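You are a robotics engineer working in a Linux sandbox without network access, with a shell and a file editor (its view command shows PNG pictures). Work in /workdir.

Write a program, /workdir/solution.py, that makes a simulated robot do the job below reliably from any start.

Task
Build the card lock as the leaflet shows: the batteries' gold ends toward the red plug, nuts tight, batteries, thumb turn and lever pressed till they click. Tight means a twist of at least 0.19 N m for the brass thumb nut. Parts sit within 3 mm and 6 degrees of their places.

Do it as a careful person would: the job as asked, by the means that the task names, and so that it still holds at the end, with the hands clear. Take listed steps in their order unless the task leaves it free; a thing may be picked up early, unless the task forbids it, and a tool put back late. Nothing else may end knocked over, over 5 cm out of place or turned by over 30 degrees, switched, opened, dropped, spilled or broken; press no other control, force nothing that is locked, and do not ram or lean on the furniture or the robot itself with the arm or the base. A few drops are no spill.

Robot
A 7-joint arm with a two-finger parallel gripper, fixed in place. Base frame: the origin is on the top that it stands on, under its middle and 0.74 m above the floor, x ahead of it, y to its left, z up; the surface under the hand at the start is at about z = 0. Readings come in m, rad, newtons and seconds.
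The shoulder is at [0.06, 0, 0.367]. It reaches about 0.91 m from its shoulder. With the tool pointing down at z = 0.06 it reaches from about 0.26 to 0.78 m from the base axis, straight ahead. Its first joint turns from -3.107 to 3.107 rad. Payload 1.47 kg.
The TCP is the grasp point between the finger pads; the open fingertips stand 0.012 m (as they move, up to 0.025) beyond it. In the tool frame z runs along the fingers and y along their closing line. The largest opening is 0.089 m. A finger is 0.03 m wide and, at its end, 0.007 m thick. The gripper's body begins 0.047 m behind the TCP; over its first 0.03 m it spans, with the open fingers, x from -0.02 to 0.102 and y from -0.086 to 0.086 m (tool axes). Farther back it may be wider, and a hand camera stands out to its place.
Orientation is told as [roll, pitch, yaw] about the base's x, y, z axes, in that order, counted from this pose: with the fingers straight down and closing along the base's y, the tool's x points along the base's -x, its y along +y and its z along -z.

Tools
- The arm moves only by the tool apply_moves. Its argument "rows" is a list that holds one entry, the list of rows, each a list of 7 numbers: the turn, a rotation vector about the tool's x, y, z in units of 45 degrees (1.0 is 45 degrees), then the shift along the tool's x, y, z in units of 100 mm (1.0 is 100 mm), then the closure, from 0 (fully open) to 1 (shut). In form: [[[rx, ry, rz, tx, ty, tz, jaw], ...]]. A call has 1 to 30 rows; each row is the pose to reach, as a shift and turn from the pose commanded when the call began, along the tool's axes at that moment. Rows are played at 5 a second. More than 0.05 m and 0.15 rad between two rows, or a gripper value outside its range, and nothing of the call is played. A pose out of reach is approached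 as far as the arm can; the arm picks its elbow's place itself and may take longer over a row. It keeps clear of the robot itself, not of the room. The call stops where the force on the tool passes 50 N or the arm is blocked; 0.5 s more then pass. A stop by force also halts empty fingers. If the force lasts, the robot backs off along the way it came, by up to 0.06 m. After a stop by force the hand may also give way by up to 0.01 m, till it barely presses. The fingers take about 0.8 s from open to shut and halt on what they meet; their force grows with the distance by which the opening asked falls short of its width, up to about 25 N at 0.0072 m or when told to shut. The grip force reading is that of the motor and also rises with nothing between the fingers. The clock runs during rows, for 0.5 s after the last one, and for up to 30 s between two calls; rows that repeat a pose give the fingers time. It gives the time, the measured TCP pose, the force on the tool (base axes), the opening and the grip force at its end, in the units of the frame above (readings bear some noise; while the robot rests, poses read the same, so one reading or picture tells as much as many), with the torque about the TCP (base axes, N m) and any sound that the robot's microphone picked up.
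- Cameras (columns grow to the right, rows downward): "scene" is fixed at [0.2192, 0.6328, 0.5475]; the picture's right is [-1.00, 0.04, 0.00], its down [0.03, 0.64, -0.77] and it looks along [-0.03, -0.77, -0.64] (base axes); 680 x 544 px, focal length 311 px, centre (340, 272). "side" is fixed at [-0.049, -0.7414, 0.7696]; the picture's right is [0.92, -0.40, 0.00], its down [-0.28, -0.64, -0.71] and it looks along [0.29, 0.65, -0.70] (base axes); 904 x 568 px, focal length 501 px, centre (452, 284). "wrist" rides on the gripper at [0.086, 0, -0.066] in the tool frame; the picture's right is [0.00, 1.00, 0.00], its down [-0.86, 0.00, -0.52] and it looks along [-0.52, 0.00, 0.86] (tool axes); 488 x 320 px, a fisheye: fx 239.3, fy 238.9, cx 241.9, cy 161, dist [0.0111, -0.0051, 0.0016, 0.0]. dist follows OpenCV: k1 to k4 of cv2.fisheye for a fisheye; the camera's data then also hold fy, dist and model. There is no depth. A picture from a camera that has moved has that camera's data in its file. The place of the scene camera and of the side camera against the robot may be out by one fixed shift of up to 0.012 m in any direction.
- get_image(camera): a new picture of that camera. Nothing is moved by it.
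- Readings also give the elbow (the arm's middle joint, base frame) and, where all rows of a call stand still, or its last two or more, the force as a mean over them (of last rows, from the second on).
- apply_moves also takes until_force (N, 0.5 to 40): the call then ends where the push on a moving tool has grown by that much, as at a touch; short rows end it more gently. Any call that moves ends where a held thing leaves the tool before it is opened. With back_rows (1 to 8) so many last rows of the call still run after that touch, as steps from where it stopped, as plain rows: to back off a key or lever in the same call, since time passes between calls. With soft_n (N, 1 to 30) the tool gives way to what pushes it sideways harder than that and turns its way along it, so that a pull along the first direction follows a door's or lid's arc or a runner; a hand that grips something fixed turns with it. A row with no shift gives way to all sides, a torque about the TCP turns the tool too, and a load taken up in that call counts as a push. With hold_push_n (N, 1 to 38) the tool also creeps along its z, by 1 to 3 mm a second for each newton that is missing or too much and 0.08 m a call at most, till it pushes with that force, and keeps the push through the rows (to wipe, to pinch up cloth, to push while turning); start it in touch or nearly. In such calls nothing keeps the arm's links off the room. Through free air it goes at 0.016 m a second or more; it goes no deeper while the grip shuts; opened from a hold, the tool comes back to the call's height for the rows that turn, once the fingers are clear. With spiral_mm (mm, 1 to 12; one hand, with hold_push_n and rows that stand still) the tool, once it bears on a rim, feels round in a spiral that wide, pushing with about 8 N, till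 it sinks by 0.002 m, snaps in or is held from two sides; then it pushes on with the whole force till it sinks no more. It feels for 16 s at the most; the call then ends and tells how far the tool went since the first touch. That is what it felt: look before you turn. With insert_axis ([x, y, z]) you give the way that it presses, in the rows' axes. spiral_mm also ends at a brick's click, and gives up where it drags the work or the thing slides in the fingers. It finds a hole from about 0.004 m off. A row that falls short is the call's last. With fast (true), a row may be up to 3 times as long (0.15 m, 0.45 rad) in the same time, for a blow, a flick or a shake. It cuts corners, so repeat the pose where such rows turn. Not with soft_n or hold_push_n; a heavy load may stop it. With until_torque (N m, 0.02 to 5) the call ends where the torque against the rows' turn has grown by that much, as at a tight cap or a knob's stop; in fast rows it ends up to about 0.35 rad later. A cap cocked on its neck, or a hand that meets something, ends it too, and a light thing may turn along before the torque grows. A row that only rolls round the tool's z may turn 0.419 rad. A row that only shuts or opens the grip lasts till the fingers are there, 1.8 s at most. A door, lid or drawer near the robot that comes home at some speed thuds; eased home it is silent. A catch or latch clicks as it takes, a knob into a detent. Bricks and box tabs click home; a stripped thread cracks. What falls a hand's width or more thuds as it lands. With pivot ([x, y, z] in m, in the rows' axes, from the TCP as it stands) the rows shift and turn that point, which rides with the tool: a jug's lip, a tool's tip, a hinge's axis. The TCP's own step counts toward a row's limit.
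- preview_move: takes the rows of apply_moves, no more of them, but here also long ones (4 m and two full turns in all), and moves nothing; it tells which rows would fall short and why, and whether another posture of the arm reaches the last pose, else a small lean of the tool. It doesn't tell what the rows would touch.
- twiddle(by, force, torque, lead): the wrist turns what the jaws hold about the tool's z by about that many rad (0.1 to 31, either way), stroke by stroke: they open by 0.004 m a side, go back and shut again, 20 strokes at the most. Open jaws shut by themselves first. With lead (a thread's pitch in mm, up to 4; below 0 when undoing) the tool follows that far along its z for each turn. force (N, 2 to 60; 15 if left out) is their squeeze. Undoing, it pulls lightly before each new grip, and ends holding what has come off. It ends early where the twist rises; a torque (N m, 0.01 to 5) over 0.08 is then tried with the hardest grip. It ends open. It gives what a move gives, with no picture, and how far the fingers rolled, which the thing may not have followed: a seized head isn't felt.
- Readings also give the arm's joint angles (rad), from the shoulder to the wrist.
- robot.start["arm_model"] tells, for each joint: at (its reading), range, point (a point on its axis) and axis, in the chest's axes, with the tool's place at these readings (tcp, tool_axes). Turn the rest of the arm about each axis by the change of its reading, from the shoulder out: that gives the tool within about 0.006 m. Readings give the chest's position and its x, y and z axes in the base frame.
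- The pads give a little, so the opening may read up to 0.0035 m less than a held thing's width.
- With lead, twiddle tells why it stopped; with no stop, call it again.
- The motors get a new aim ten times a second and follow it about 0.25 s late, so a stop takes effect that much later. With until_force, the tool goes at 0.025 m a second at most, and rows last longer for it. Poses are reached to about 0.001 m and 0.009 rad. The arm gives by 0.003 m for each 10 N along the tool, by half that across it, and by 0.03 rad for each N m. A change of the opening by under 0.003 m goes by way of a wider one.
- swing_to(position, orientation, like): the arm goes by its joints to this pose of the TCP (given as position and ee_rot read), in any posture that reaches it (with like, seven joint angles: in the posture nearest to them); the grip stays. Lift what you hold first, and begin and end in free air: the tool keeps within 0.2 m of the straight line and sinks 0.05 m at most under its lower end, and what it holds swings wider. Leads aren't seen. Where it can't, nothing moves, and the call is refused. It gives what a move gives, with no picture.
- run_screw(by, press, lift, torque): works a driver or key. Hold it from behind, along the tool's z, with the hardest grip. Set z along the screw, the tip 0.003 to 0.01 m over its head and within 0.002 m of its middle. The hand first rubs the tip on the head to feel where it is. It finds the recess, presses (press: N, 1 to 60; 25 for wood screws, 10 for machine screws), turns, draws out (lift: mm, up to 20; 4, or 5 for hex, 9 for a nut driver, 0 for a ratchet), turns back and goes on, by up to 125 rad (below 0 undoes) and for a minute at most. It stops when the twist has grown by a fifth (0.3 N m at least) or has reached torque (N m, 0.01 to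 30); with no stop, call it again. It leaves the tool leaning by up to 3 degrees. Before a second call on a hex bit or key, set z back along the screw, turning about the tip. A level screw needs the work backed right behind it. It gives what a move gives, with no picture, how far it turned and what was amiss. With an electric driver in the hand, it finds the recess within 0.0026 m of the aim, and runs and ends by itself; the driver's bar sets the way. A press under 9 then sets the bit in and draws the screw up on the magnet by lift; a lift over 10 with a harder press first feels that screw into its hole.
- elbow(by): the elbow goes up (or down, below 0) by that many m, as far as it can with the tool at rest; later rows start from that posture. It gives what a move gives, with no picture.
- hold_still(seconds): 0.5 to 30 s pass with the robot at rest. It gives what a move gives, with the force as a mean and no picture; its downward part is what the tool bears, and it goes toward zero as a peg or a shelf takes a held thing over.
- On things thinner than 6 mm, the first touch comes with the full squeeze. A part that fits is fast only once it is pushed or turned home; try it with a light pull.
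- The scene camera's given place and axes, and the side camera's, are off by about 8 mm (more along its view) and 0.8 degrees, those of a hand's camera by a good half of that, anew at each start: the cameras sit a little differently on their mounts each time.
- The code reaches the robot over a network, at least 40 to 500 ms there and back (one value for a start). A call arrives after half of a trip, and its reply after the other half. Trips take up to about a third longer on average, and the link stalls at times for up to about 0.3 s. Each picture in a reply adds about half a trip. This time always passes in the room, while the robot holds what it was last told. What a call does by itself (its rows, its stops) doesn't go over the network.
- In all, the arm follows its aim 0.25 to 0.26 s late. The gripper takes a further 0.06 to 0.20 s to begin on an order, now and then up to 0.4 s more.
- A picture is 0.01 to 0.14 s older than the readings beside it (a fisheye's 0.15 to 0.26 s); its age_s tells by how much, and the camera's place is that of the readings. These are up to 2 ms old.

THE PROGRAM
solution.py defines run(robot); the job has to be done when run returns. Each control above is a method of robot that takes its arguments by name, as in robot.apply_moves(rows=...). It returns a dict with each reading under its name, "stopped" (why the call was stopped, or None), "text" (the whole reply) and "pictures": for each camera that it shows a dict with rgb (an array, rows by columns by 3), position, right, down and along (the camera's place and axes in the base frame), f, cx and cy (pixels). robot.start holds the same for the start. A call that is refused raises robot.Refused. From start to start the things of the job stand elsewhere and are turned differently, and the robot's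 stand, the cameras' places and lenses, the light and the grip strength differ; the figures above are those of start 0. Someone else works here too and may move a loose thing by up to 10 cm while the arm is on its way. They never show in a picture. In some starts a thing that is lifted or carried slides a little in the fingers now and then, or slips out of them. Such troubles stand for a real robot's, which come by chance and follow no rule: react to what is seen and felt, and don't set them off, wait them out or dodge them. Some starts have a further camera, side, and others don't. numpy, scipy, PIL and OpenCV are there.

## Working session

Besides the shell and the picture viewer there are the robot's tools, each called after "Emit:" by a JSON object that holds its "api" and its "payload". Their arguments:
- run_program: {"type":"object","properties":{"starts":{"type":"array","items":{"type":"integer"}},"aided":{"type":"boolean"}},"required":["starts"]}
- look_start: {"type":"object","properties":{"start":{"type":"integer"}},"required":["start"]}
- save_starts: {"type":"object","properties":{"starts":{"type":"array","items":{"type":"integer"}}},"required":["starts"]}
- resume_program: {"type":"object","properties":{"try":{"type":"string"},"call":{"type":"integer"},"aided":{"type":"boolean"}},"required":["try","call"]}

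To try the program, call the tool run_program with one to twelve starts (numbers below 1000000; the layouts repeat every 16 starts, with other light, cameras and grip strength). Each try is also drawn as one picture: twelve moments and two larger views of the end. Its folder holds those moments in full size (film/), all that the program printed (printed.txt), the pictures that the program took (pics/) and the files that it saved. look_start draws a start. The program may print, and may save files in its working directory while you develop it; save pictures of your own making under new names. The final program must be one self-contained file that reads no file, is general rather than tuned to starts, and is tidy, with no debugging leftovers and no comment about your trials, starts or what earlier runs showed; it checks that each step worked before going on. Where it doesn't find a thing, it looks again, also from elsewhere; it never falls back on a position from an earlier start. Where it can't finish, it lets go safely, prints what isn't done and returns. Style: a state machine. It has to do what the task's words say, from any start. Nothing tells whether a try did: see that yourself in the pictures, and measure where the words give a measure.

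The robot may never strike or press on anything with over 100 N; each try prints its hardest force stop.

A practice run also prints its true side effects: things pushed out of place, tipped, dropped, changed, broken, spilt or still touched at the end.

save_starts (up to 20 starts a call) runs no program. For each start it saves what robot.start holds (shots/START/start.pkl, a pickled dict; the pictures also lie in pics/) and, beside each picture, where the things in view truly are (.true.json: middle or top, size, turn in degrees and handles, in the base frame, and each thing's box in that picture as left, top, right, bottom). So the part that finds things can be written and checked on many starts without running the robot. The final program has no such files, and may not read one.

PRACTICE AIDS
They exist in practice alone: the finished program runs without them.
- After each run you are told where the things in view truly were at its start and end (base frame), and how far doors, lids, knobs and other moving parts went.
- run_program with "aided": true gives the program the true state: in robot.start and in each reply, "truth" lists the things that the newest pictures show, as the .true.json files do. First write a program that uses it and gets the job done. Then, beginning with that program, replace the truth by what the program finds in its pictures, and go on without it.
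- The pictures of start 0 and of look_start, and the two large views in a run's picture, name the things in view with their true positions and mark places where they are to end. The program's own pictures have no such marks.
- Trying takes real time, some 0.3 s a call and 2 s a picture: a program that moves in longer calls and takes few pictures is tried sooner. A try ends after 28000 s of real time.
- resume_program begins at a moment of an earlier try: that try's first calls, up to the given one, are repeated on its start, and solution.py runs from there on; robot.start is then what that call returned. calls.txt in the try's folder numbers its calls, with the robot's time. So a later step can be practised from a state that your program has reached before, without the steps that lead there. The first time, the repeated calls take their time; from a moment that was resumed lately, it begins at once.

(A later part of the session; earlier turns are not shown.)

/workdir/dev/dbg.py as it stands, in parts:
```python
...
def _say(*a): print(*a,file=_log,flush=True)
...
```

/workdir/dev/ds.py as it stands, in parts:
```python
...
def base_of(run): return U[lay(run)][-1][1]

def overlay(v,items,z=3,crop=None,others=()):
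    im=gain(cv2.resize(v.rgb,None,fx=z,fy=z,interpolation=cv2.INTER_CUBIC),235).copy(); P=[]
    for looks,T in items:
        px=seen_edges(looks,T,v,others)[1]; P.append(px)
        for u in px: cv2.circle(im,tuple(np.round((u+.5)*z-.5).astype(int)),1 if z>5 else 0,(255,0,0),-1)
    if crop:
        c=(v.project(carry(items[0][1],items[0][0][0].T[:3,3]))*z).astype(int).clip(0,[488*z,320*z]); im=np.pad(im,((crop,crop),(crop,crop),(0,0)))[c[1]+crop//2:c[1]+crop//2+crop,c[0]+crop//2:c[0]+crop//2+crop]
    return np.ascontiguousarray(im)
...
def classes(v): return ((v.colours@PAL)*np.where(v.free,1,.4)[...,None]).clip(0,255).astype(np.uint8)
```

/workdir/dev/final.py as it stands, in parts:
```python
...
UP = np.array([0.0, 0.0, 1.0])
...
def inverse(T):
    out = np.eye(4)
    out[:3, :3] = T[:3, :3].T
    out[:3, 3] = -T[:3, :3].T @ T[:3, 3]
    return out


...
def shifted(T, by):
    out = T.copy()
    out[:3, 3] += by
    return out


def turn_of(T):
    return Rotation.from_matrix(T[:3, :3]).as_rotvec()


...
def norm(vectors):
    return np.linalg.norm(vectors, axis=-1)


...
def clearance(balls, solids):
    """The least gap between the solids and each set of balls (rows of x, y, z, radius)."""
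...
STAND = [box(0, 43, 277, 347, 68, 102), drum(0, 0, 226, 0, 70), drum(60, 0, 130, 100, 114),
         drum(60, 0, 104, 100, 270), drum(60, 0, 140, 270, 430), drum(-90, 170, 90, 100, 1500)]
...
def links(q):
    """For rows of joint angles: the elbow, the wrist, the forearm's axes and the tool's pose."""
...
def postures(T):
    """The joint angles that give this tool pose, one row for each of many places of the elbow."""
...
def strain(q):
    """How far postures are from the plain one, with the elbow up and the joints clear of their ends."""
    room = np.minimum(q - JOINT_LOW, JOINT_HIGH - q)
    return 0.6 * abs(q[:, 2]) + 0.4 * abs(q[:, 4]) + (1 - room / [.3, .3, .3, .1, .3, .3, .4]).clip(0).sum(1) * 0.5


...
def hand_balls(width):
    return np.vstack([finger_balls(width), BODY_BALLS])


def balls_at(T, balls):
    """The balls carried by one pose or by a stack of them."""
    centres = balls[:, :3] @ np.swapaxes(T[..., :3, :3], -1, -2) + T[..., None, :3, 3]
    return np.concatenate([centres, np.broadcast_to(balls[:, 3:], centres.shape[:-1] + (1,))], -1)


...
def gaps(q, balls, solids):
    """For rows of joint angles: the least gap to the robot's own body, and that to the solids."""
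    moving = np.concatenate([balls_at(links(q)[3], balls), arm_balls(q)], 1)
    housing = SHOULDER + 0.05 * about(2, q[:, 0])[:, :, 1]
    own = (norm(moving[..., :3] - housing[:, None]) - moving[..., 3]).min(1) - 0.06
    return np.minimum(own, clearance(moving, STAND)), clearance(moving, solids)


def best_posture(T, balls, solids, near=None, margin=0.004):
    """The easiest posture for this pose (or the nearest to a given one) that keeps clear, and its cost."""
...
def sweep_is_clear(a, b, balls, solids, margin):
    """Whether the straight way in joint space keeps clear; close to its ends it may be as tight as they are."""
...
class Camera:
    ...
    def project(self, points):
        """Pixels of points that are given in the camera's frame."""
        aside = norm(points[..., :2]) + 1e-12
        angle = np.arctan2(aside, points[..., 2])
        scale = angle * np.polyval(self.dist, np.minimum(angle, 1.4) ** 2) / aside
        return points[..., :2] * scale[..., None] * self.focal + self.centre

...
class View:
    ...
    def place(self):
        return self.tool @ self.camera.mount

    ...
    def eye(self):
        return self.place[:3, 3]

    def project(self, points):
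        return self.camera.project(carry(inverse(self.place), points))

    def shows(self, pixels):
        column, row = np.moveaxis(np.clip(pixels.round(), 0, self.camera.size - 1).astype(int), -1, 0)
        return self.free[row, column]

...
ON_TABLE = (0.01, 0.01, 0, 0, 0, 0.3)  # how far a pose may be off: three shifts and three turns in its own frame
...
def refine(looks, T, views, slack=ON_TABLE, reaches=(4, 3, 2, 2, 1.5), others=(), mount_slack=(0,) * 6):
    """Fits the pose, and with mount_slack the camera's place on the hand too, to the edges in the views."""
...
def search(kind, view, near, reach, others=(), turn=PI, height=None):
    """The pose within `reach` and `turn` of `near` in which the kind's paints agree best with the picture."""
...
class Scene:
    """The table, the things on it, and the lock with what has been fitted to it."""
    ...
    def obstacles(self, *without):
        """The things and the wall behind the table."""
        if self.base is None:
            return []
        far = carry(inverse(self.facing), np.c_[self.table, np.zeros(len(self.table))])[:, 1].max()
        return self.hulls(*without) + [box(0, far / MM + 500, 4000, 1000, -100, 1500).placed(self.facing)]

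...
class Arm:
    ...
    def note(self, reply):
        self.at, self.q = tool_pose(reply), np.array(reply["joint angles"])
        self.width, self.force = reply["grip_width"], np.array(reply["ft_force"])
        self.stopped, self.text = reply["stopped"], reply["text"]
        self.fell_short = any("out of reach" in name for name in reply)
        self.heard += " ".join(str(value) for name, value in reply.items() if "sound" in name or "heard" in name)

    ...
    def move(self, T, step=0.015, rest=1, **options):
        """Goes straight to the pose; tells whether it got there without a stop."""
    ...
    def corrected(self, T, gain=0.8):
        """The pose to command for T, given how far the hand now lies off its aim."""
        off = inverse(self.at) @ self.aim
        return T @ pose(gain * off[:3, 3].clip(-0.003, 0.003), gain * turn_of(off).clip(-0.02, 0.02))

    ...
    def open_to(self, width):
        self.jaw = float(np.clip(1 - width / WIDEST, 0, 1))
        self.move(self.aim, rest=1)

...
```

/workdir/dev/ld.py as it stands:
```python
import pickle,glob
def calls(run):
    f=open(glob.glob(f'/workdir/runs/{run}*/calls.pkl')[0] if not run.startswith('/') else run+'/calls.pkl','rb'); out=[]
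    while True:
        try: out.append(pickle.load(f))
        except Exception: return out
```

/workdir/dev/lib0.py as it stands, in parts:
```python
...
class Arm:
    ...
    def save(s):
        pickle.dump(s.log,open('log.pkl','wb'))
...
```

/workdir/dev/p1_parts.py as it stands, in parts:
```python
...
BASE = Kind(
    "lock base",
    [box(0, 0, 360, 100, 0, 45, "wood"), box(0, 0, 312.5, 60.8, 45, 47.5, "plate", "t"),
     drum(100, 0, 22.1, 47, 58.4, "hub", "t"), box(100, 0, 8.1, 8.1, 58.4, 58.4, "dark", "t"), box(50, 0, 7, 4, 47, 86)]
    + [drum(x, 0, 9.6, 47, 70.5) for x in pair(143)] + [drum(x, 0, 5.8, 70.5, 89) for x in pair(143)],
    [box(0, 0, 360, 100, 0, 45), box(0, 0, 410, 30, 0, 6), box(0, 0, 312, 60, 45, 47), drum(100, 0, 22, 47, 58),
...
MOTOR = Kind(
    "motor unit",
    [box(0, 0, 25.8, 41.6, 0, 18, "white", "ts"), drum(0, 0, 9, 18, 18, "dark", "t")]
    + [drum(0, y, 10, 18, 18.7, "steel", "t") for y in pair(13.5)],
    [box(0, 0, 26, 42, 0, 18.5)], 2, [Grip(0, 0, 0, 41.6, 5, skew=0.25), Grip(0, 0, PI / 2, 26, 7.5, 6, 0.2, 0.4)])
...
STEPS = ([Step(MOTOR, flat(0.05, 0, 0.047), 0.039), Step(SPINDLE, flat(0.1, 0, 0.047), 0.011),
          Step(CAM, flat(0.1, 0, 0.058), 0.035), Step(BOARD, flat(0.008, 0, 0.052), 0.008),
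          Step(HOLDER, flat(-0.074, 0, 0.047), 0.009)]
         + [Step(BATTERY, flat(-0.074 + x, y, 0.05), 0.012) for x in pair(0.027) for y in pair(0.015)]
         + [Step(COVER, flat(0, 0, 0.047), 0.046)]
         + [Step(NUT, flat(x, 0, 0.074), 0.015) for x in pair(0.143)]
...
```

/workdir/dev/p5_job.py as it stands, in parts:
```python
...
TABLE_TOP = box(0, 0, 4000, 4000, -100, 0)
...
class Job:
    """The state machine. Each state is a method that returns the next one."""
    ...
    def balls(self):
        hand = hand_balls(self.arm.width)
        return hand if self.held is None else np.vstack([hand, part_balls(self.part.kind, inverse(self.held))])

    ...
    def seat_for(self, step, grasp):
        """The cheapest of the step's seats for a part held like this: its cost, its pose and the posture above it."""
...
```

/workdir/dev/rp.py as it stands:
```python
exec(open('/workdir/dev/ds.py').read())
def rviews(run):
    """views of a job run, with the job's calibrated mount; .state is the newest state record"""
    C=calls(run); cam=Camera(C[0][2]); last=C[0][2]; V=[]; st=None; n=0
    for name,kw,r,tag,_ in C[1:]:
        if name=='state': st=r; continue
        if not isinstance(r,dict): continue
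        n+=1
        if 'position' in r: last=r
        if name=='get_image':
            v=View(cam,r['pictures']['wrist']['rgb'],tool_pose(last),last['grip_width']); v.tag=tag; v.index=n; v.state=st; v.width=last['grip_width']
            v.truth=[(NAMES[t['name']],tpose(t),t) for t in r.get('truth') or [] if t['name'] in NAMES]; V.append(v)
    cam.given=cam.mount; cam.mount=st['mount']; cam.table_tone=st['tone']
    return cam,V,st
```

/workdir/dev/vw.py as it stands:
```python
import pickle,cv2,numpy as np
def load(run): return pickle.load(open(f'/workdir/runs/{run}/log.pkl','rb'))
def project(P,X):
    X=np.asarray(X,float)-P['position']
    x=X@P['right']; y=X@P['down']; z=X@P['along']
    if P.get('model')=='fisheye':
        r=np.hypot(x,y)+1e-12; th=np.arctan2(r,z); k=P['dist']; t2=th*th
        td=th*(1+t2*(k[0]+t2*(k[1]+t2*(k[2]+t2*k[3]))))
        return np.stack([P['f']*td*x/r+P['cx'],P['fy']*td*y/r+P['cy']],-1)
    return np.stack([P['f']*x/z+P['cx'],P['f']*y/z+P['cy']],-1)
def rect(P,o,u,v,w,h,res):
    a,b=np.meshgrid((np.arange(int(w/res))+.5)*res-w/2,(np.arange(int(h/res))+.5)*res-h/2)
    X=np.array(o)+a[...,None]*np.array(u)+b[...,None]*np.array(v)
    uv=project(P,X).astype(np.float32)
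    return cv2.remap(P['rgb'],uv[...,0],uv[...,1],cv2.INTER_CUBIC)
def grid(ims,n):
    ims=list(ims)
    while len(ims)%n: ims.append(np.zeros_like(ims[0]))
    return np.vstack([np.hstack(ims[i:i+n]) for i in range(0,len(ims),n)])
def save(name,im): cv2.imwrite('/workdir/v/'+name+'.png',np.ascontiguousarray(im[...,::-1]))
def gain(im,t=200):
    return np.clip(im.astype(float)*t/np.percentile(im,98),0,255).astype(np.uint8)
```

```bash
cd /workdir && cut -c1-230 runs/018_start55/log.txt | head -60
```

```text
hover t743 z132.4 meanF [0.16, -0.04, -0.18] None [([0.276, -0.249, 0.105], 89.0, 0, [0.091, 0.119])]
    #391 t747 z116.5 F[-1. -0.  2.] w10.6 d[0.4 1.7 1.3] r[-0. -2. -4.] TOUCH 
push3.0 t749 z116.5 meanF [-0.2, 0.21, 0.91] None [([0.276, -0.249, 0.089], 89.0, 0, [0.075, 0.103])]
open t752 z116.3 meanF [0.07, 0.13, 0.23] None [([0.276, -0.249, 0.089], 90.0, 0, [0.075, 0.103])]
shut t755 z116.3 meanF [-0.11, -0.51, -0.08] None [([0.275, -0.25, 0.089], 90.0, 1, [0.075, 0.103])]
  pull [(0.3, 0.0), (-1.0, 0.9), (-0.8, 0.9), (-0.5, 1.7), (0.1, 2.6)]
    #403 t766 z115.4 F[ 0. -0. -0.] w11.1 d[0.5 2.1 0.2] r[-1. -2.  1.] TOUCH {'heard': 'snap'}
push10.0 t768 z115.4 meanF [-1.64, 1.08, 0.91] None [([0.276, -0.249, 0.088], 90.0, 0, [0.074, 0.103])]
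    #405 t769 z115.4 F[-0. -1.  0.] w20.1 d[1.7 2.4 0.2] r[-1. -0.  1.]  {'heard': 'pop'}
open t771 z115.4 meanF [-0.03, -0.03, -0.03] None [([0.276, -0.25, 0.088], 90.0, 0, [0.074, 0.102])]
    #407 t772 z115.4 F[2. 2. 0.] w11.1 d[0.5 2.8 0.2] r[-2. -0.  3.]  {'heard': 'snap'}
shut t774 z115.4 meanF [1.6, 2.38, 0.32] None [([0.275, -0.249, 0.088], 90.0, 0, [0.074, 0.102])]
    #410 t777 z117.1 F[ 2.  2. -0.] w11.1 d[1.1 3.  1.9] r[-0.  0.  1.]  {'heard': 'pop'}
  pull [(-0.7, 0.0), (-0.1, 1.7), (-0.8, 1.7), (-0.5, 1.7), (-0.8, 2.7)]
    #415 t787 z114.4 F[1. 0. 1.] w10.8 d[ 0.2  3.  -0.8] r[2. 5. 1.] TOUCH {'heard': 'snap'}
push25.0 t789 z114.4 meanF [2.01, 1.49, 0.9] None [([0.275, -0.249, 0.088], 90.0, 0, [0.074, 0.102])]
    #417 t790 z114.4 F[-0.  1.  0.] w20.1 d[ 1.1  2.7 -0.8] r[2. 5. 3.]  {'heard': 'pop'}
open t792 z114.4 meanF [0.08, 0.01, -0.11] None [([0.276, -0.25, 0.088], 90.0, 0, [0.074, 0.102])]
shut t795 z114.3 meanF [-0.13, -0.06, -0.23] None [([0.275, -0.25, 0.088], 90.0, 0, [0.074, 0.102])]
    #421 t797 z114.6 F[-1.  1.  0.] w10.8 d[ 0.5  2.4 -0.6] r[2. 5. 3.]  {'heard': 'snap'}
    #425 t803 z117.4 F[ 0.  0. -1.] w10.8 d[0.4 2.7 2.2] r[2. 7. 3.]  {'heard': 'pop'}
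  pull [(0.3, 0.3), (-3.3, 0.3), (-7.3, 0.3), (-6.6, 0.3), (-0.7, 3.1)]
    #426 t805 z114.7 F[ 1. -0.  1.] w10.8 d[ 0.2  2.5 -0.5] r[2. 7. 3.] TOUCH {'heard': 'snap'}
short way t806 z114.7 meanF [-0.04, 0.55, 0.24] None [([0.275, -0.249, 0.088], 90.0, 0, [0.074, 0.102])]
    #430 t811 z116.3 F[-1.  1. -0.] w10.8 d[0.8 2.3 1.1] r[2. 7. 3.]  {'heard': 'pop'}
  pull [(-0.6, 0.0), (-1.6, 0.0), (-0.3, 1.6), (-1.0, 2.3)]
    #433 t816 z117.1 F[ 2.  3. -1.] w10.8 d[1.2 2.4 1.9] r[-2.  2.  3.] TOUCH 
push1.5 t818 z117.1 meanF [1.59, 2.05, -0.7] None [([0.275, -0.25, 0.091], 90.0, 0, [0.077, 0.105])]
  pull [(-0.8, 1.0), (-0.3, 1.7), (-0.8, 1.8), (-1.2, 2.4)]
```

```bash
cd /workdir/dev && cat > exp.py <<'E'
a=job.arm; cur[0]='x'; job.arm.note=note
def step(tag,d,**k):
    a.heard=''; a.move(shifted(a.aim,np.array(d)*1e-3),step=0.001,rest=4,**k)
    r=robot.hold_still(seconds=0.6); t=[t for t in r['truth'] if t['name'] in('thumb turn',)][0]
    _say(tag,d,(a.at[:3,3]*1e3).round(1),np.round(r['mean force'],1),a.heard,r.get('heard') or '',t['centre'][:2],t['yaw'],t['foot_top_z'])
globals().update(locals())
T=job.target@inverse(job.held); T=shifted(T,np.array([0.0021,-0.0007,0]))
globals().update(locals())
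a.move(a.corrected(shifted(T,UP*0.017)),step=0.004)
step('push',(0,0,-25),until_force=25.0)
a.heard=''; a.open_to(0.02); _say('open',a.heard); a.heard=''; a.open_to(0); _say('shut',a.heard)
step('0',(0,0,0))
for d in [(1.5,0,0),(1.5,0,0),(-1.5,0,0),(-1.5,0,0),(-1.5,0,0),(-1.5,0,0),(3,0,0),(0,1.5,0),(0,1.5,0),(0,-1.5,0),(0,-1.5,0),(0,-1.5,0),(0,-1.5,0),(0,3,0),(0,0,-1.5),(0,0,-1.5),(0,0,-1.5),(0,0,3),(0,0,1.5),(0,0,.7),(0,0,-1.5)]: step('',d)
a.heard=''; a.open_to(0.02); _say('open',a.heard)
E
```

```text
(no output)
```

Emit:
{"api": "resume_program", "payload": {"try": "016_start55", "call": 386, "aided": true}}

```text
start 55: the program ran to its end; ended at 820 s after 51 calls; force stops 0; side effects: none; picture: runs/019_start55/film.png
truly, at the start (base frame, m): square spindle middle [0.236, -0.46, 0.027], turned -90.0 degrees; brass cam middle [0.294, -0.563, 0.006], turned 25.0 degrees; motor unit middle [0.162, -0.543, 0.009], turned -13.0 degrees; reader board middle [0.471, 0.183, 0.007], turned -163.0 degrees; battery holder middle [0.221, 0.315, 0.009], turned 97.0 degrees; lock cover middle [0.397, -0.238, 0.014], turned 95.0 degrees; blue battery middle [0.44, 0.112, 0.007], turned 158.0 degrees; blue battery middle [0.407, -0.036, 0.007], turned 130.0 degrees; blue battery middle [0.172, -0.006, 0.007], turned 58.0 degrees; blue battery middle [0.399, -0.006, 0.007], turned 1.0 degrees; brass thumb nut middle [0.533, 0.077, 0.007], turned 61.0 degrees; brass thumb nut middle [0.329, -0.665, 0.007], turned 18.0 degrees; thumb turn middle [0.127, -0.615, 0.014], turned 137.0 degrees; lever handle middle [0.115, -0.292, 0.02], turned 178.0 degrees; leaflet middle [0.572, -0.278, 0.133], turned -94.0 degrees
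truly, at the end (base frame, m): square spindle middle [0.275, -0.3, 0.07], turned 90.0 degrees; lock cover middle [0.275, -0.199, 0.061], turned -90.0 degrees; blue battery middle [0.172, -0.006, 0.007], turned 58.0 degrees; brass thumb nut middle [0.276, -0.057, 0.081], turned 73.0 degrees; brass thumb nut middle [0.329, -0.665, 0.007], turned 18.0 degrees; thumb turn middle [0.275, -0.249, 0.088], turned 89.0 degrees; lever handle middle [0.115, -0.292, 0.02], turned 178.0 degrees; leaflet middle [0.572, -0.278, 0.133], turned -94.0 degrees
```

```bash
cd /workdir && cut -c1-230 runs/019_start55/log.txt | head -60
```

```text
push (0, 0, -25) [ 277.5 -249.4  114.2] [-5.4  6.3 20.4] snap  [0.275, -0.249] 89.0 [0.074, 0.102]
open pop
shut snap
0 (0, 0, 0) [ 277.4 -249.5  114.2] [-0.1 -0.9  0.2]   [0.275, -0.249] 89.0 [0.074, 0.102]
 (1.5, 0, 0) [ 277.6 -249.5  113.9] [-8.   4.  20.1]   [0.275, -0.249] 89.0 [0.074, 0.102]
 (1.5, 0, 0) [ 277.6 -249.6  113.9] [-13.6   4.2  23.1]   [0.275, -0.249] 89.0 [0.074, 0.102]
 (-1.5, 0, 0) [ 277.7 -249.6  113.9] [-10.4   4.9  21.9]   [0.275, -0.249] 89.0 [0.074, 0.102]
 (-1.5, 0, 0) [ 277.6 -249.6  113.9] [-5.2  5.1 20.2]   [0.275, -0.249] 89.0 [0.074, 0.102]
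 (-1.5, 0, 0) [ 277.6 -249.6  113.9] [-2.   6.3 19.4]   [0.275, -0.249] 89.0 [0.074, 0.102]
 (-1.5, 0, 0) [ 277.6 -249.6  113.9] [-0.3  5.5 18.5]   [0.275, -0.249] 89.0 [0.074, 0.102]
 (3, 0, 0) [ 277.6 -249.6  113.9] [-5.2  5.2 20.2]   [0.275, -0.249] 89.0 [0.074, 0.102]
 (0, 1.5, 0) [ 277.7 -249.5  113.9] [-6.6  3.4 19.8]   [0.275, -0.249] 89.0 [0.074, 0.102]
 (0, 1.5, 0) [ 277.7 -249.4  113.9] [-8.  -1.6 18. ]   [0.275, -0.249] 89.0 [0.074, 0.102]
 (0, -1.5, 0) [ 277.7 -249.4  113.9] [-6.9  0.5 18.1]   [0.275, -0.249] 89.0 [0.074, 0.102]
 (0, -1.5, 0) [ 277.6 -249.5  113.9] [-4.7  4.4 17.3]   [0.275, -0.249] 89.0 [0.074, 0.102]
 (0, -1.5, 0) [ 277.7 -249.6  113.9] [-5.9  8.  21.8]   [0.275, -0.249] 89.0 [0.074, 0.102]
 (0, -1.5, 0) [ 277.7 -249.7  113.9] [-6.1 11.1 23.2]   [0.275, -0.249] 89.0 [0.074, 0.102]
 (0, 3, 0) [ 277.7 -249.6  113.9] [-5.4  5.2 20.2]   [0.275, -0.249] 89.0 [0.074, 0.102]
 (0, 0, -1.5) [ 277.7 -249.6  113.9] [-6.2  5.8 23.3]   [0.275, -0.249] 89.0 [0.074, 0.102]
 (0, 0, -1.5) [ 277.7 -249.6  113.9] [-7.7  7.7 28.9]   [0.275, -0.249] 89.0 [0.074, 0.102]
 (0, 0, -1.5) [ 277.7 -249.6  113.9] [-8.4  8.4 31.4]   [0.275, -0.249] 89.0 [0.074, 0.102]
 (0, 0, 3) [ 277.7 -249.6  113.9] [-8.   6.8 24.2]   [0.275, -0.249] 89.0 [0.074, 0.102]
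 (0, 0, 1.5) [ 277.7 -249.6  113.9] [-5.5  5.  20.3]   [0.275, -0.249] 89.0 [0.074, 0.102]
 (0, 0, 0.7) [ 277.7 -249.6  113.9] [-4.6  4.2 17.5]   [0.275, -0.249] 89.0 [0.074, 0.102]
 (0, 0, -1.5) [ 277.7 -249.6  113.9] [-5.6  5.2 20.3]   [0.275, -0.249] 89.0 [0.074, 0.102]
open pop
```

```bash
cd /workdir/dev
cat > sn.py <<'E'
"""load the current solution modules + a snapshot"""
import pickle,glob,sys,time
src=''.join(open(f'/workdir/dev/{f}.py').read() for f in 'p0_head p1_shapes p1_parts p3_kin p2_view p2_fit p2_find p2_scene p3_plan p4_arm p5_job'.split())
exec(src)
np.set_printoptions(precision=2,suppress=True,linewidth=200)
from ld import *
from vw import grid,save,gain
_G={k:v for k,v in globals().items() if isinstance(v,Kind) or (isinstance(v,type) and v.__module__==Job.__module__)}
_G.update({f'step{i}':s for i,s in enumerate(STEPS)})
class _U(pickle.Unpickler):
    def persistent_load(s,k): return _G[k]
def snap(run,n,name):
    d,mount,tone,aim,jaw=_U(open(f'/workdir/runs/{run}/snap/{n}_{name}.pkl','rb')).load()
    C=[c for c in calls(run) if c[0]!='state' and isinstance(c[2],dict)]
    class R: start=C[0][2]
    job=Job(R); job.__dict__.update(d); job.camera.mount,job.camera.table_tone=mount,tone
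    job.arm.note([c for c in C[:n+1] if 'position' in c[2]][-1][2]); job.arm.aim,job.arm.jaw=aim,jaw
    return job
def vec(T): return np.r_[T[:3,3],turn_of(T)]*1e3
E
cat > t35.py <<'E'
exec(open('sn.py').read())
for run in ('014_start53','014_start50'):
    last=None
    for c in calls(run):
        if c[0]=='swing_to' and isinstance(c[2],str):
            q=np.array(last['joint angles']); g=np.array(c[1]['like']); print(run,c[3],'\n from',q,last['position'],'\n to  ',g,np.round(c[1]['position'],3))
            qs=q+np.linspace(0,1,6)[:,None]*(g-q); print('  z',links(qs)[3][:,2,3],'own',gaps(qs,hand_balls(last['grip_width']),[])[0]*1e3)
        elif isinstance(c[2],dict) and 'joint angles' in c[2]: last=c[2]
job=snap('014_start48',157,'bring'); _,T,q=job.seat_for(job.todo[0],job.grasp); print(job.arm.q,q,job.arm.at[:3,3])
print(np.array(gaps(np.array([job.arm.q,q]),job.balls(),job.scene.obstacles()+[TABLE_TOP]))*1e3)
E
python3 t35.py
```

```text
014_start53 ('bring', 'battery', 9) 
 from [ 0.46 -0.08 -0.02  2.93  0.92 -0.03  0.21] [0.3756, 0.0778, 0.1367] 
 to   [ 0.24 -0.06  0.    2.78  1.92 -0.21 -0.7 ] [ 0.38 -0.04  0.16]
  z [0.14 0.14 0.15 0.16 0.16 0.16] own [53.22 60.57 67.93 75.3  82.65 89.99]
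014_start50 ('survey', 'motor unit', 14) 
 from [-1.15 -0.12 -0.72  2.42 -0.25  1.07  0.86] [-0.0677, -0.3151, 0.225] 
 to   [-2.16  0.01 -1.36  2.35 -0.15  1.16 -0.3 ] [-0.24  0.15  0.22]
  z [0.22 0.22 0.22 0.21 0.21 0.22] own [109.2  103.18  95.06  85.68  64.94  12.22]
014_start50 ('survey', 'motor unit', 14) 
 from [-1.85 -0.17 -0.52  2.52  0.04  0.85 -0.03] [-0.1825, -0.2625, 0.2198] 
 to   [-2.56  0.07 -1.    2.3   0.06  1.2  -0.05] [-0.25  0.13  0.22]
  z [0.22 0.21 0.21 0.21 0.21 0.22] own [87.82 88.09 85.87 81.34 50.89 17.59]
014_start50 ('survey', 'motor unit', 14) 
 from [-0.44  0.15 -0.05  2.17 -0.17  1.19 -0.33] [0.3808, -0.2105, 0.2164] 
 to   [-1.4  -0.69  0.02  2.85  0.02  0.88 -0.02] [ 0.11 -0.28  0.26]
  z [0.22 0.24 0.25 0.26 0.26 0.26] own [150.25 158.84 109.61  60.57  22.42  13.43]
014_start50 ('survey', 'motor unit', 14) 
 from [-0.43  0.07 -0.05  2.11 -0.16  1.33 -0.35] [0.3811, -0.21, 0.2679] 
 to   [-1.4  -0.69  0.02  2.85  0.02  0.88 -0.02] [ 0.11 -0.28  0.26]
  z [0.27 0.27 0.28 0.28 0.27 0.26] own [155.29 141.    95.88  51.75  18.87  13.43]
[ 1.47  0.14  0.03  2.77 -0.02  0.23 -0.68] [ 0.86  0.19 -0.74  2.67 -2.76 -0.35  1.34] [0.08 0.32 0.09]
[[60.94 57.57]
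 [58.32 10.52]]
```

```bash
cd /workdir/dev && head -22 ../runs/014_start50/log.txt | cut -c1-100 | tr '\n' ';'; cat > t36.py <<'E'
exec(open('rp.py').read())
cam,V,st=rviews('014_start50'); ims=[]
for v in V[:40]:
    t=[x for x in v.truth if x[0] is MOTOR]
    if t and v.shows(v.project(t[0][1][:3,3])):
        S=Scene(); T=t[0][1]
        seen=search(MOTOR,v,T,0.005,STAND,0.15); fit=refine(MOTOR.looks,T,[v],(0.003,0.003,0,0,0,0.15),(4,3,2,1.5),STAND)
        print(v.index,v.tag[0],t[0][2]['centre'],f'dist {norm(v.eye-T[:3,3]):.2f} score {seen.score:.2f} share {seen.share:.2f} match {fit.match:.2f}',[(n,(P[:2,3]*1e3).round(),round(g,1),round(tr,2)) for n,P,g,tr in v.state['things'] if norm(P[:2,3]-T[:2,3])<0.1])
        c=v.project(T[:3,3]).astype(int).clip(40,[448,280])
        if len(ims)<16: ims+=[cv2.resize(im[c[1]-40:c[1]+40,c[0]-40:c[0]+40],None,fx=2.5,fy=2.5) for im in (gain(v.rgb,235),classes(v))]
save('a',grid(ims,8))
E
python3 t36.py
```

```text
#0 find_lock motor unit;#6 calibrate motor unit;#18 survey motor unit;#21 survey motor unit;#24 survey motor unit;#26 survey motor unit;#28 survey motor unit;#30 survey motor unit;#30 survey motor unit;#30 survey motor unit;#33 survey motor unit;#35 survey motor unit;#35 survey motor unit;#35 survey motor unit;#37 survey motor unit;#37 survey motor unit;#39 survey motor unit;#41 survey motor unit;#43 survey motor unit;#43 survey motor unit;#43 survey motor unit;#45 survey motor unit;4 find_lock [0.104, -0.462, 0.009] dist 0.54 score 0.88 share 1.00 match 0.76 []
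9 calibrate [0.104, -0.462, 0.009] dist 0.28 score 0.97 share 0.52 match 0.88 []
21 survey [0.104, -0.462, 0.009] dist 0.24 score 0.88 share 1.00 match 0.89 [('motor unit', array([ 104., -461.]), np.float64(1.8), 1.58), ("spindle's block", array([ 187., -460.]), np.float64(3.6), 1.68)]
24 survey [0.104, -0.462, 0.009] dist 0.73 score 0.82 share 1.00 match 0.55 [('motor unit', array([ 104., -462.]), np.float64(4.2), 1.69), ("spindle's block", array([ 186., -460.]), np.float64(3.9), 1.72)]
30 survey [0.104, -0.462, 0.009] dist 0.54 score 0.89 share 1.00 match 0.80 [('motor unit', array([ 104., -462.]), np.float64(4.2), 1.69), ("spindle's block", array([ 186., -460.]), np.float64(3.9), 1.72)]
33 survey [0.104, -0.462, 0.009] dist 0.51 score 0.89 share 1.00 match 0.83 [('motor unit', array([ 104., -462.]), np.float64(4.2), 1.69), ("spindle's block", array([ 186., -460.]), np.float64(3.9), 1.72)]
37 survey [0.104, -0.462, 0.009] dist 0.57 score 0.87 share 1.00 match 0.85 [('motor unit', array([ 104., -462.]), np.float64(4.2), 1.69), ("spindle's block", array([ 186., -460.]), np.float64(3.9), 1.72)]
39 survey [0.104, -0.462, 0.009] dist 0.51 score 0.87 share 1.00 match 0.85 [('motor unit', array([ 104., -462.]), np.float64(4.2), 1.69), ("spindle's block", array([ 186., -460.]), np.float64(3.9), 1.72)]
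41 survey [0.104, -0.462, 0.009] dist 0.60 score 0.87 share 1.00 match 0.84 [('motor unit', array([ 104., -462.]), np.float64(4.2), 1.69), ("spindle's block", array([ 186., -460.]), np.float64(3.9), 1.72)]
43 survey [0.104, -0.462, 0.009] dist 0.49 score 0.89 share 1.00 match 0.85 [('motor unit', array([ 104., -462.]), np.float64(4.2), 1.69), ("spindle's block", array([ 186., -460.]), np.float64(3.9), 1.72)]
45 survey [0.104, -0.462, 0.009] dist 0.55 score 0.85 share 1.00 match 0.78 [('motor unit', array([ 104., -462.]), np.float64(4.2), 1.69), ("spindle's block", array([ 186., -460.]), np.float64(3.9), 1.72)]
47 survey [0.104, -0.462, 0.009] dist 0.55 score 0.87 share 1.00 match 0.84 [('motor unit', array([ 104., -462.]), np.float64(4.2), 1.69), ("spindle's block", array([ 186., -460.]), np.float64(3.9), 1.72)]
49 survey [0.104, -0.462, 0.009] dist 0.47 score 0.87 share 1.00 match 0.84 [('motor unit', array([ 104., -462.]), np.float64(4.2), 1.69), ("spindle's block", array([ 186., -460.]), np.float64(3.9), 1.72)]
60 approach [0.104, -0.462, 0.009] dist 0.17 score 0.93 share 1.00 match 0.90 [('motor unit', array([ 104., -462.]), np.float64(4.2), 1.69), ("spindle's block", array([ 186., -460.]), np.float64(3.9), 1.72)]
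71 survey [0.034, -0.443, 0.009] dist 0.44 score 0.87 share 1.00 match 0.90 [('thumb turn', array([  30., -460.]), np.float64(4.0), 1.39)]
74 survey [0.034, -0.443, 0.009] dist 0.85 score 0.77 share 1.00 match 0.71 [('thumb turn', array([  30., -460.]), np.float64(4.0), 1.39), ('thumb turn', array([  35., -435.]), np.float64(1.9), 1.61)]
87 survey [0.034, -0.443, 0.009] dist 0.50 score 0.86 share 1.00 match 0.85 [('thumb turn', array([  30., -460.]), np.float64(4.0), 1.39), ('thumb turn', array([  35., -435.]), np.float64(1.9), 1.61)]
95 survey [0.034, -0.443, 0.009] dist 0.61 score 0.87 share 1.00 match 0.83 [('thumb turn', array([  30., -460.]), np.float64(4.0), 1.39), ('thumb turn', array([  35., -435.]), np.float64(1.9), 1.61)]
98 survey [0.034, -0.443, 0.009] dist 0.50 score 0.84 share 1.00 match 0.89 [('thumb turn', array([  30., -460.]), np.float64(4.0), 1.39), ('thumb turn', array([  35., -435.]), np.float64(1.9), 1.61)]
100 survey [0.034, -0.443, 0.009] dist 0.47 score 0.84 share 0.52 match 0.77 [('thumb turn', array([  30., -460.]), np.float64(4.0), 1.39), ('thumb turn', array([  35., -435.]), np.float64(1.9), 1.61)]
102 survey [0.034, -0.443, 0.009] dist 0.60 score 0.89 share 1.00 match 0.82 [('thumb turn', array([  30., -460.]), np.float64(4.0), 1.39), ('thumb turn', array([  35., -435.]), np.float64(1.9), 1.61), ('thumb turn', array([  54., -429.]), np.float64(1.5), np.float64(1.14))]
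104 survey [0.034, -0.443, 0.009] dist 0.49 score 0.88 share 1.00 match 0.83 [('thumb turn', array([  30., -460.]), np.float64(4.0), 1.39), ('thumb turn', array([  35., -435.]), np.float64(1.9), 1.61), ('thumb turn', array([  54., -429.]), np.float64(1.5), np.float64(1.14))]
```

View /workdir/v/a.png

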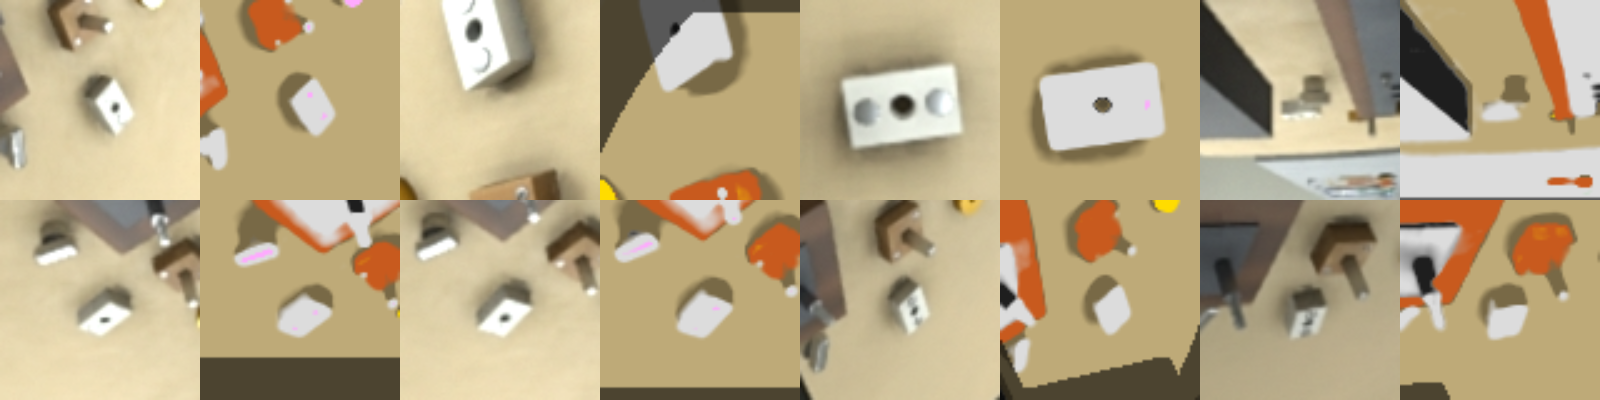

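```bash
cd /workdir/dev && cat > t37.py <<'E'
exec(open('rp.py').read())
for run in ('013_start53','013_start55','014_start48','014_start50','014_start53','014_start55'):
    cam,V,st=rviews(run); V=[v for v in V if v.tag[0] in('find_lock','calibrate')]; B=base_of(run); m=cam.mount
    true=pickle.load(open('cal2.pkl','rb')); true=[true[k] for k in true if k.endswith(run[-7:])][0]
    out=f'{run} {len(V)} job {vec(inverse(true[1])@st["base"])[[0,1,5]].round(1)} layoutB {vec(inverse(true[1])@B)[[0,1,5]].round(1)} mount {vec(inverse(true[0])@m).round(1)}'
    f=refine(BASE.looks,st['base'],V,ON_TABLE,(3,2,2,1.5,1.5),STAND,(0.006,)*3+(0.012,)*3); out+=f'\n   again {f.match:.2f} {vec(inverse(true[1])@f.T)[[0,1,5]].round(1)}'
    cam.mount=true[0]; f=refine(BASE.looks,true[1],V,ON_TABLE,(3,2,2,1.5,1.5),STAND,(0.006,)*3+(0.012,)*3); out+=f' from true {f.match:.2f} {vec(inverse(true[1])@f.T)[[0,1,5]].round(1)}'
    print(out)
cam.mount=m
save('a',grid([overlay(v,[(BASE.looks,st['base'])],2)[40:460,:] for v in V[2:6]],2))
E
python3 t37.py
```

```text
013_start53 7 job [0.2 0.1 0.2] layoutB [ 0.1  0.1 -1.5] mount [-0.   0.1  0.2  0.  -0.4 -1.7]
   again 0.94 [0.2 0.1 0.2] from true 0.94 [0.2 0.1 0.2]
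013_start55 7 job [-0.1 -0.1 -1.4] layoutB [-0.2 -0.  -1. ] mount [-0.2  0.1  0.1  0.4  2.1  2.9]
   again 0.82 [-0.1 -0.1 -1.7] from true 0.82 [-0.1 -0.1 -1.7]
014_start48 7 job [-0.1  0.  -2. ] layoutB [-0.1  0.1 -1.8] mount [-0.2 -0.3  0.4 -0.9  0.6  1.4]
   again 0.93 [-0.1  0.  -2. ] from true 0.93 [-0.1  0.  -2. ]
014_start50 7 job [-0.1 -0.2  1.4] layoutB [-0.   0.1  0.9] mount [ 0.3 -0.3  0.1 -1.7 -0.7 -1.3]
   again 0.93 [-0.1 -0.2  1.4] from true 0.93 [-0.1 -0.2  1.4]
014_start53 7 job [ 0.2  0.1 -1.5] layoutB [ 0.1  0.1 -1.5] mount [ 0.3  0.3 -0.   0.7 -1.3  1.2]
   again 0.92 [ 0.2  0.1 -1.5] from true 0.92 [ 0.2  0.1 -1.5]
014_start55 7 job [-1.3 -0.4 -9.3] layoutB [-0.2 -0.  -1. ] mount [ 1.7  1.5  0.7  3.2 -5.6 10.8]
   again 0.81 [-1.4 -0.3 -9.7] from true 0.81 [-1.3 -0.4 -9.1]
```

View /workdir/v/a.png

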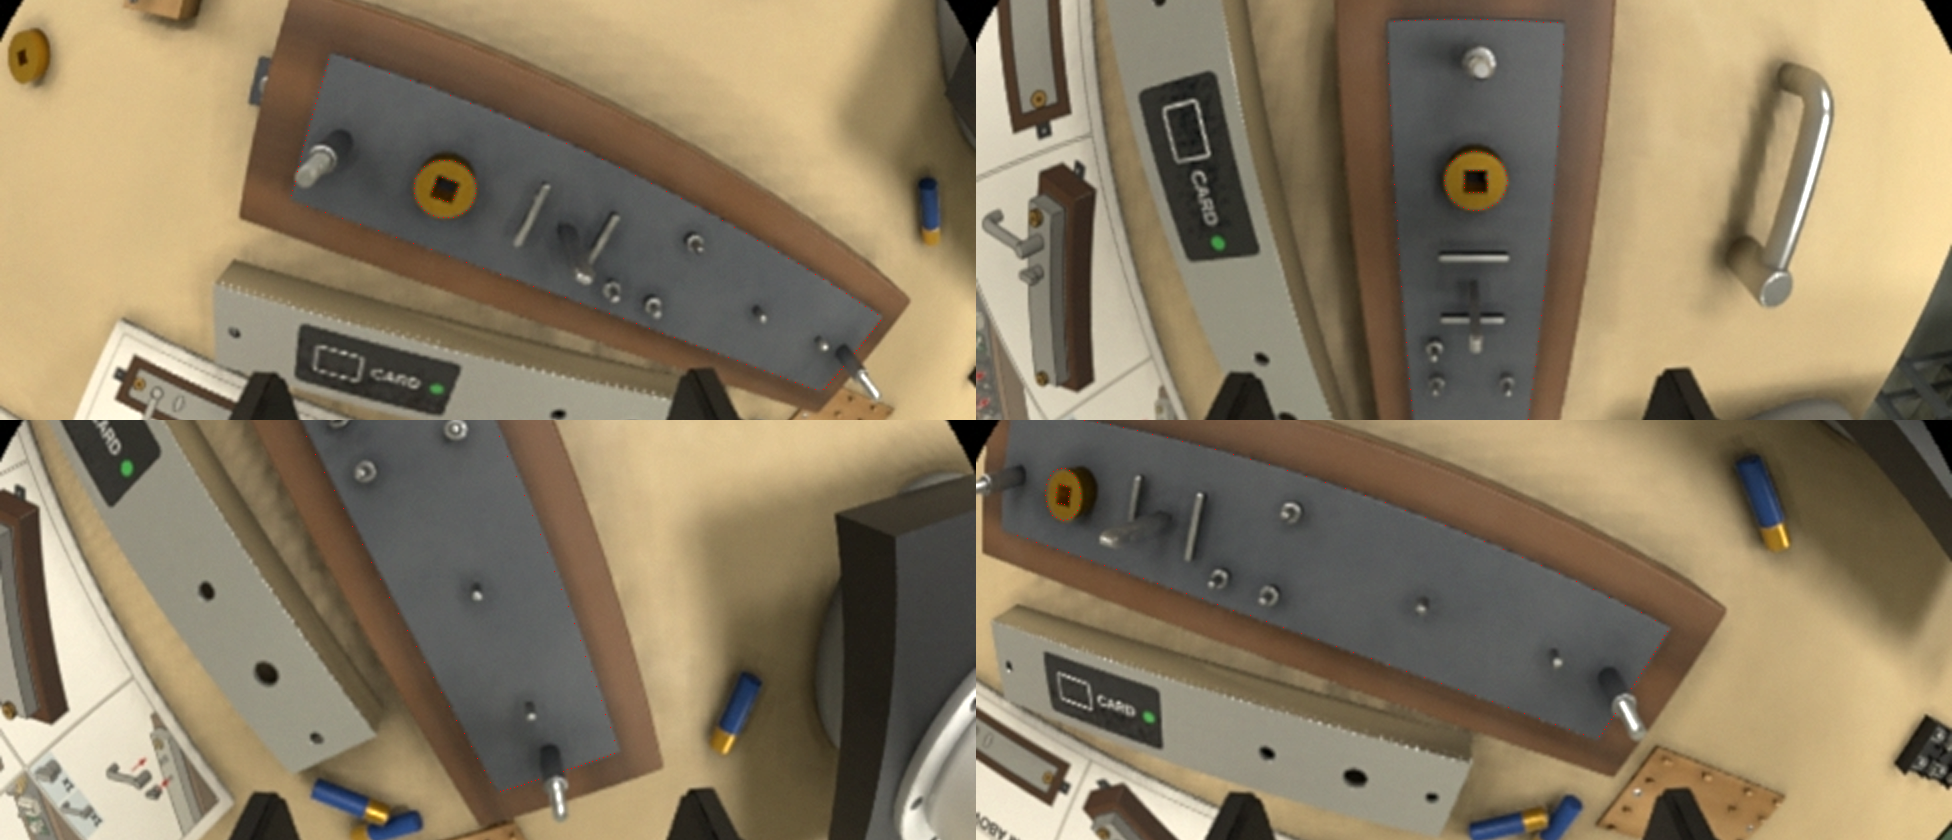

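```bash
cd /workdir/dev && cat > t38.py <<'E'
exec(open('rp.py').read())
for run in ('013_start55','014_start55','014_start48'):
    cam,V,st=rviews(run); V=[v for v in V if v.tag[0] in('find_lock','calibrate')]; B=base_of(run); m=cam.mount
    true=pickle.load(open('cal2.pkl','rb')); true=[true[k] for k in true if k.endswith(run[-7:])][0]; cam.mount=true[0]
    C=[c for c in calls(run) if c[0]!='state' and isinstance(c[2],dict)]
    print(run)
    for v in V:
        P=C[v.index][2]['pictures']['wrist']; place=np.eye(4); place[:3,:3]=Rotation.from_matrix(np.array([P['right'],P['down'],P['along']]).T).as_matrix(); place[:3,3]=P['position']
        f=refine(BASE.looks,true[1],[v],ON_TABLE,(4,3,2,2,1.5,1.5),STAND)
        q=np.array(C[v.index-1][2]['joint angles'])
        print(' ',vec(inverse(v.tool@cam.given)@place).round(1),'age',P.get('age_s'),f'{f.match:.2f}',vec(inverse(true[1])@f.T)[[0,1,5]].round(1),'fk',vec(inverse(v.tool)@links(q[None])[3][0]).round(1),C[v.index][2]['time']-C[v.index-1][2]['time'] if 'time' in C[v.index][2] else '')
print(P.keys(),P['right'],P['position'],C[v.index][2].keys())
E
python3 t38.py
```

```text
013_start55
  [ 1.8 -0.5 -0.2 -1.8  0.5  0.8] age 0.231 0.88 [-1.1  0.6  2.1] fk [ 0.2  0.3  0.2 -1.2  0.8  1.1] 
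  [ 1.9  0.7 -0.  -1.7 -2.5 -0.2] age 0.231 0.89 [-1.2 -0.1 -8. ] fk [ 0.4  0.2 -0.3 -1.2  1.6  1.2] 
  [-0.5 -0.5  0.2  1.2  2.4 -2.2] age 0.232 0.96 [ 0.6 -0.5  2. ] fk [-0.2  0.1  0.3 -0.4 -0.5 -0.2] 
  [ 1.  -1.  -0.3 -1.2 -0.1  0.6] age 0.231 0.99 [-0.   0.1 -0.7] fk [0.6 0.1 0.  1.4 0.3 0.4] 
  [ 0.5 -1.  -0.3 -2.   1.6 -1.3] age 0.235 0.98 [-0.9 -1.2 -1.3] fk [ 0.   0.1  0.3  1.3 -0.5 -1.4] 
  [ 0.2 -0.6 -0.4 -0.8  1.3 -0.8] age 0.235 0.95 [-0.2  0.1  3.3] fk [ 0.  -0.4 -0.  -0.4 -1.4  0.8] 
  [ 1.3  0.6  0.1 -1.9 -1.  -0.5] age 0.22 0.86 [-0.1 -0.1 -1.1] fk [ 0.1 -0.1 -0.1  0.2 -0.4  0.9] 
014_start55
  [ 1.9 -0.2  0.1 -1.8 -0.   2. ] age 0.231 0.88 [-0.6  0.3  3.2] fk [ 0.  -0.2  0.3 -0.8  1.2 -0.3] 
  [ 2.1  0.5 -0.  -2.6 -4.2  0.1] age 0.231 0.91 [-0.9  0.9 -6.8] fk [ 0.4  0.1 -0.1  0.6 -0.6  1.8] 
  [ 0.  -0.2 -0.3 -0.8  0.8 -0.5] age 0.239 0.97 [ 0.2 -2.1  3.1] fk [-0.9  0.1 -0.  -0.1 -1.8 -0.2] 
  [ 0.9 -0.9 -0.4 -0.7  1.5  0.7] age 0.225 0.98 [-0.1 -0.2  2.5] fk [ 0.2  0.2  0.5 -0.8  0.1  0.2] 
  [ 0.4 -1.  -0.4 -2.2  0.5 -0.7] age 0.219 0.97 [-0.3 -0.1  0.2] fk [-0.1  0.3  0.3  0.5 -0.9 -1.3] 
  [ 0.5 -0.6 -0.4  1.1 -0.5 -1.3] age 0.239 0.94 [-0.7  0.   2.3] fk [ 0.2  0.3  0.5  0.8  1.8 -1.4] 
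  [ 1.2  0.5  0.  -1.  -0.7 -1.8] age 0.237 0.89 [ 0.  -0.2 -2.3] fk [ 0.1  0.4 -0.2  0.   0.3 -2.3] 
014_start48
  [-0.7  1.8  0.6  1.   0.  -1.3] age 0.166 0.82 [-0.3 -0.7  6.1] fk [0.3 0.3 0.3 0.4 0.7 1.2] 
  [-1.4  1.6  1.1  2.8 -1.7  0.7] age 0.174 0.95 [-0.9  0.3 -1.8] fk [ 0.   0.6  0.3 -1.   0.6  1.5] 
  [ 0.1  0.4  0.3 -0.1  1.6 -2.1] age 0.167 0.95 [-0.1  0.1 -0.2] fk [ 0.2 -0.1  0.3 -1.3 -0.4 -0.3] 
  [ 0.1  1.1  0.2  0.2 -0.5  1.2] age 0.168 0.98 [-0.1 -0.1 -2.1] fk [ 0.1 -0.5 -0.1  0.8  0.5 -0.4] 
  [0.1 1.1 0.8 0.5 0.7 0.1] age 0.193 0.98 [0.1 0.5 3.5] fk [ 0.1  0.4  0.5 -1.6 -0.2  1.4] 
  [-0.1 -0.1  0.3 -0.   0.4  0.8] age 0.166 0.90 [0.  0.1 2. ] fk [ 0.1  0.1  0.2 -1.9  0.8  1.4] 
  [-1.4 -0.2 -0.2  0.3  1.2 -2. ] age 0.165 0.95 [-0.1  0.1 -1.9] fk [ 0.5  0.1  0.3 -0.5  1.3  0.2] 
dict_keys(['position', 'right', 'down', 'along', 'f', 'cx', 'cy', 'fy', 'dist', 'model', 'age_s', 'rgb']) [0.92 0.39 0.  ] [0.24 0.1  0.22] dict_keys(['stopped', 'text', 'taken', 'truth', 'pictures'])
```

```bash
cd /workdir/dev && cat > t39.py <<'E'
exec(open('sn.py').read())
job=snap('014_start48',157,'bring'); _,T,q=job.seat_for(job.todo[0],job.grasp); balls=job.balls(); S=job.scene.obstacles()+[TABLE_TOP]
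G=links(q[None])[3][0]; print(G[:3,3])
for rise in (0,.02,.04,.09,.16):
    p=postures(shifted(G,UP*rise)); p=p[np.argsort(norm(p-q))]; own,oth=gaps(p,balls,S)
    print(rise,len(p),p[0],own[0]*1e3,oth[0]*1e3,'best strain',p[strain(p).argmin()],strain(p).min())
for sol in S:
    c=clearance(balls_at(G,balls),[sol])
    if c<0.02: print(sol.T[:3,3],sol.half,c)
q1,_=best_posture(shifted(G,UP*.04),balls,S,q,0.012); print(q1,sweep_is_clear(q1,q,balls,S,0.022))
a=job.arm.q; qs=a+np.linspace(0,1,11)[:,None]*(q1-a); Ts=links(qs)[3]; print(Ts[:,2,3],Ts[:,2,2]); print(np.array(gaps(qs,balls,S))*1e3)
E
python3 t39.py
```

```text
[0.26 0.05 0.1 ]
0 169 [ 0.86  0.19 -0.74  2.67 -2.76 -0.35  1.34] 57.56837417568444 10.51717200913434 best strain [ 0.95 -0.38 -1.06  3.1  -0.97  0.4  -0.72] 1.515348127245356
0.02 162 [ 0.99  0.12 -0.82  2.66 -2.93 -0.41  1.55] 55.123579306728075 20.719310111264733 best strain [-0.43 -0.61  1.05  3.1   1.    0.63 -1.94] 1.520143562398209
0.04 164 [ 1.62  0.09 -1.44  2.65 -2.96 -0.48  1.59] 55.110963165945385 33.83508188779579 best strain [-0.38 -0.76  0.96  3.1   0.93  0.78 -1.9 ] 1.443993861242439
0.09 197 [ 1.97  0.49 -2.01  2.68 -2.5  -0.8   0.99] 38.76452484558755 78.96193760685681 best strain [ 0.41 -0.83 -0.23  3.1  -0.22  0.88 -1.17] 0.7219532374474653
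0.16 188 [-0.28 -0.33  0.42  2.54 -2.98 -0.91  1.59] 49.01787055095963 187.11717201800047 best strain [ 0.26 -0.98 -0.02  2.95 -0.01  1.17 -1.31] 0.015212929383544883
[0.28 0.02 0.05] [0.01 0.03 0.01] 0.014117172015875439
[0.28 0.07 0.06] [0.01 0.03 0.01] 0.01051717201512996
[0.28 0.09 0.06] [0.   0.   0.01] 0.01834754689172692
[0.28 0.09 0.08] [0.   0.   0.01] 0.017529264749360146
[ 1.62  0.09 -1.44  2.65 -2.96 -0.48  1.59] False
[0.09 0.1  0.11 0.12 0.13 0.13 0.13 0.13 0.13 0.14 0.14] [-1.   -0.99 -0.98 -0.96 -0.94 -0.94 -0.94 -0.95 -0.97 -0.99 -1.  ]
[[ 60.94  67.51  74.35  81.35  88.4   95.4   85.91  82.49  88.86  73.48  55.11]
 [ 58.32  68.6   79.39  89.01  96.22 100.44 101.94 101.88  72.88  22.26  33.84]]
```

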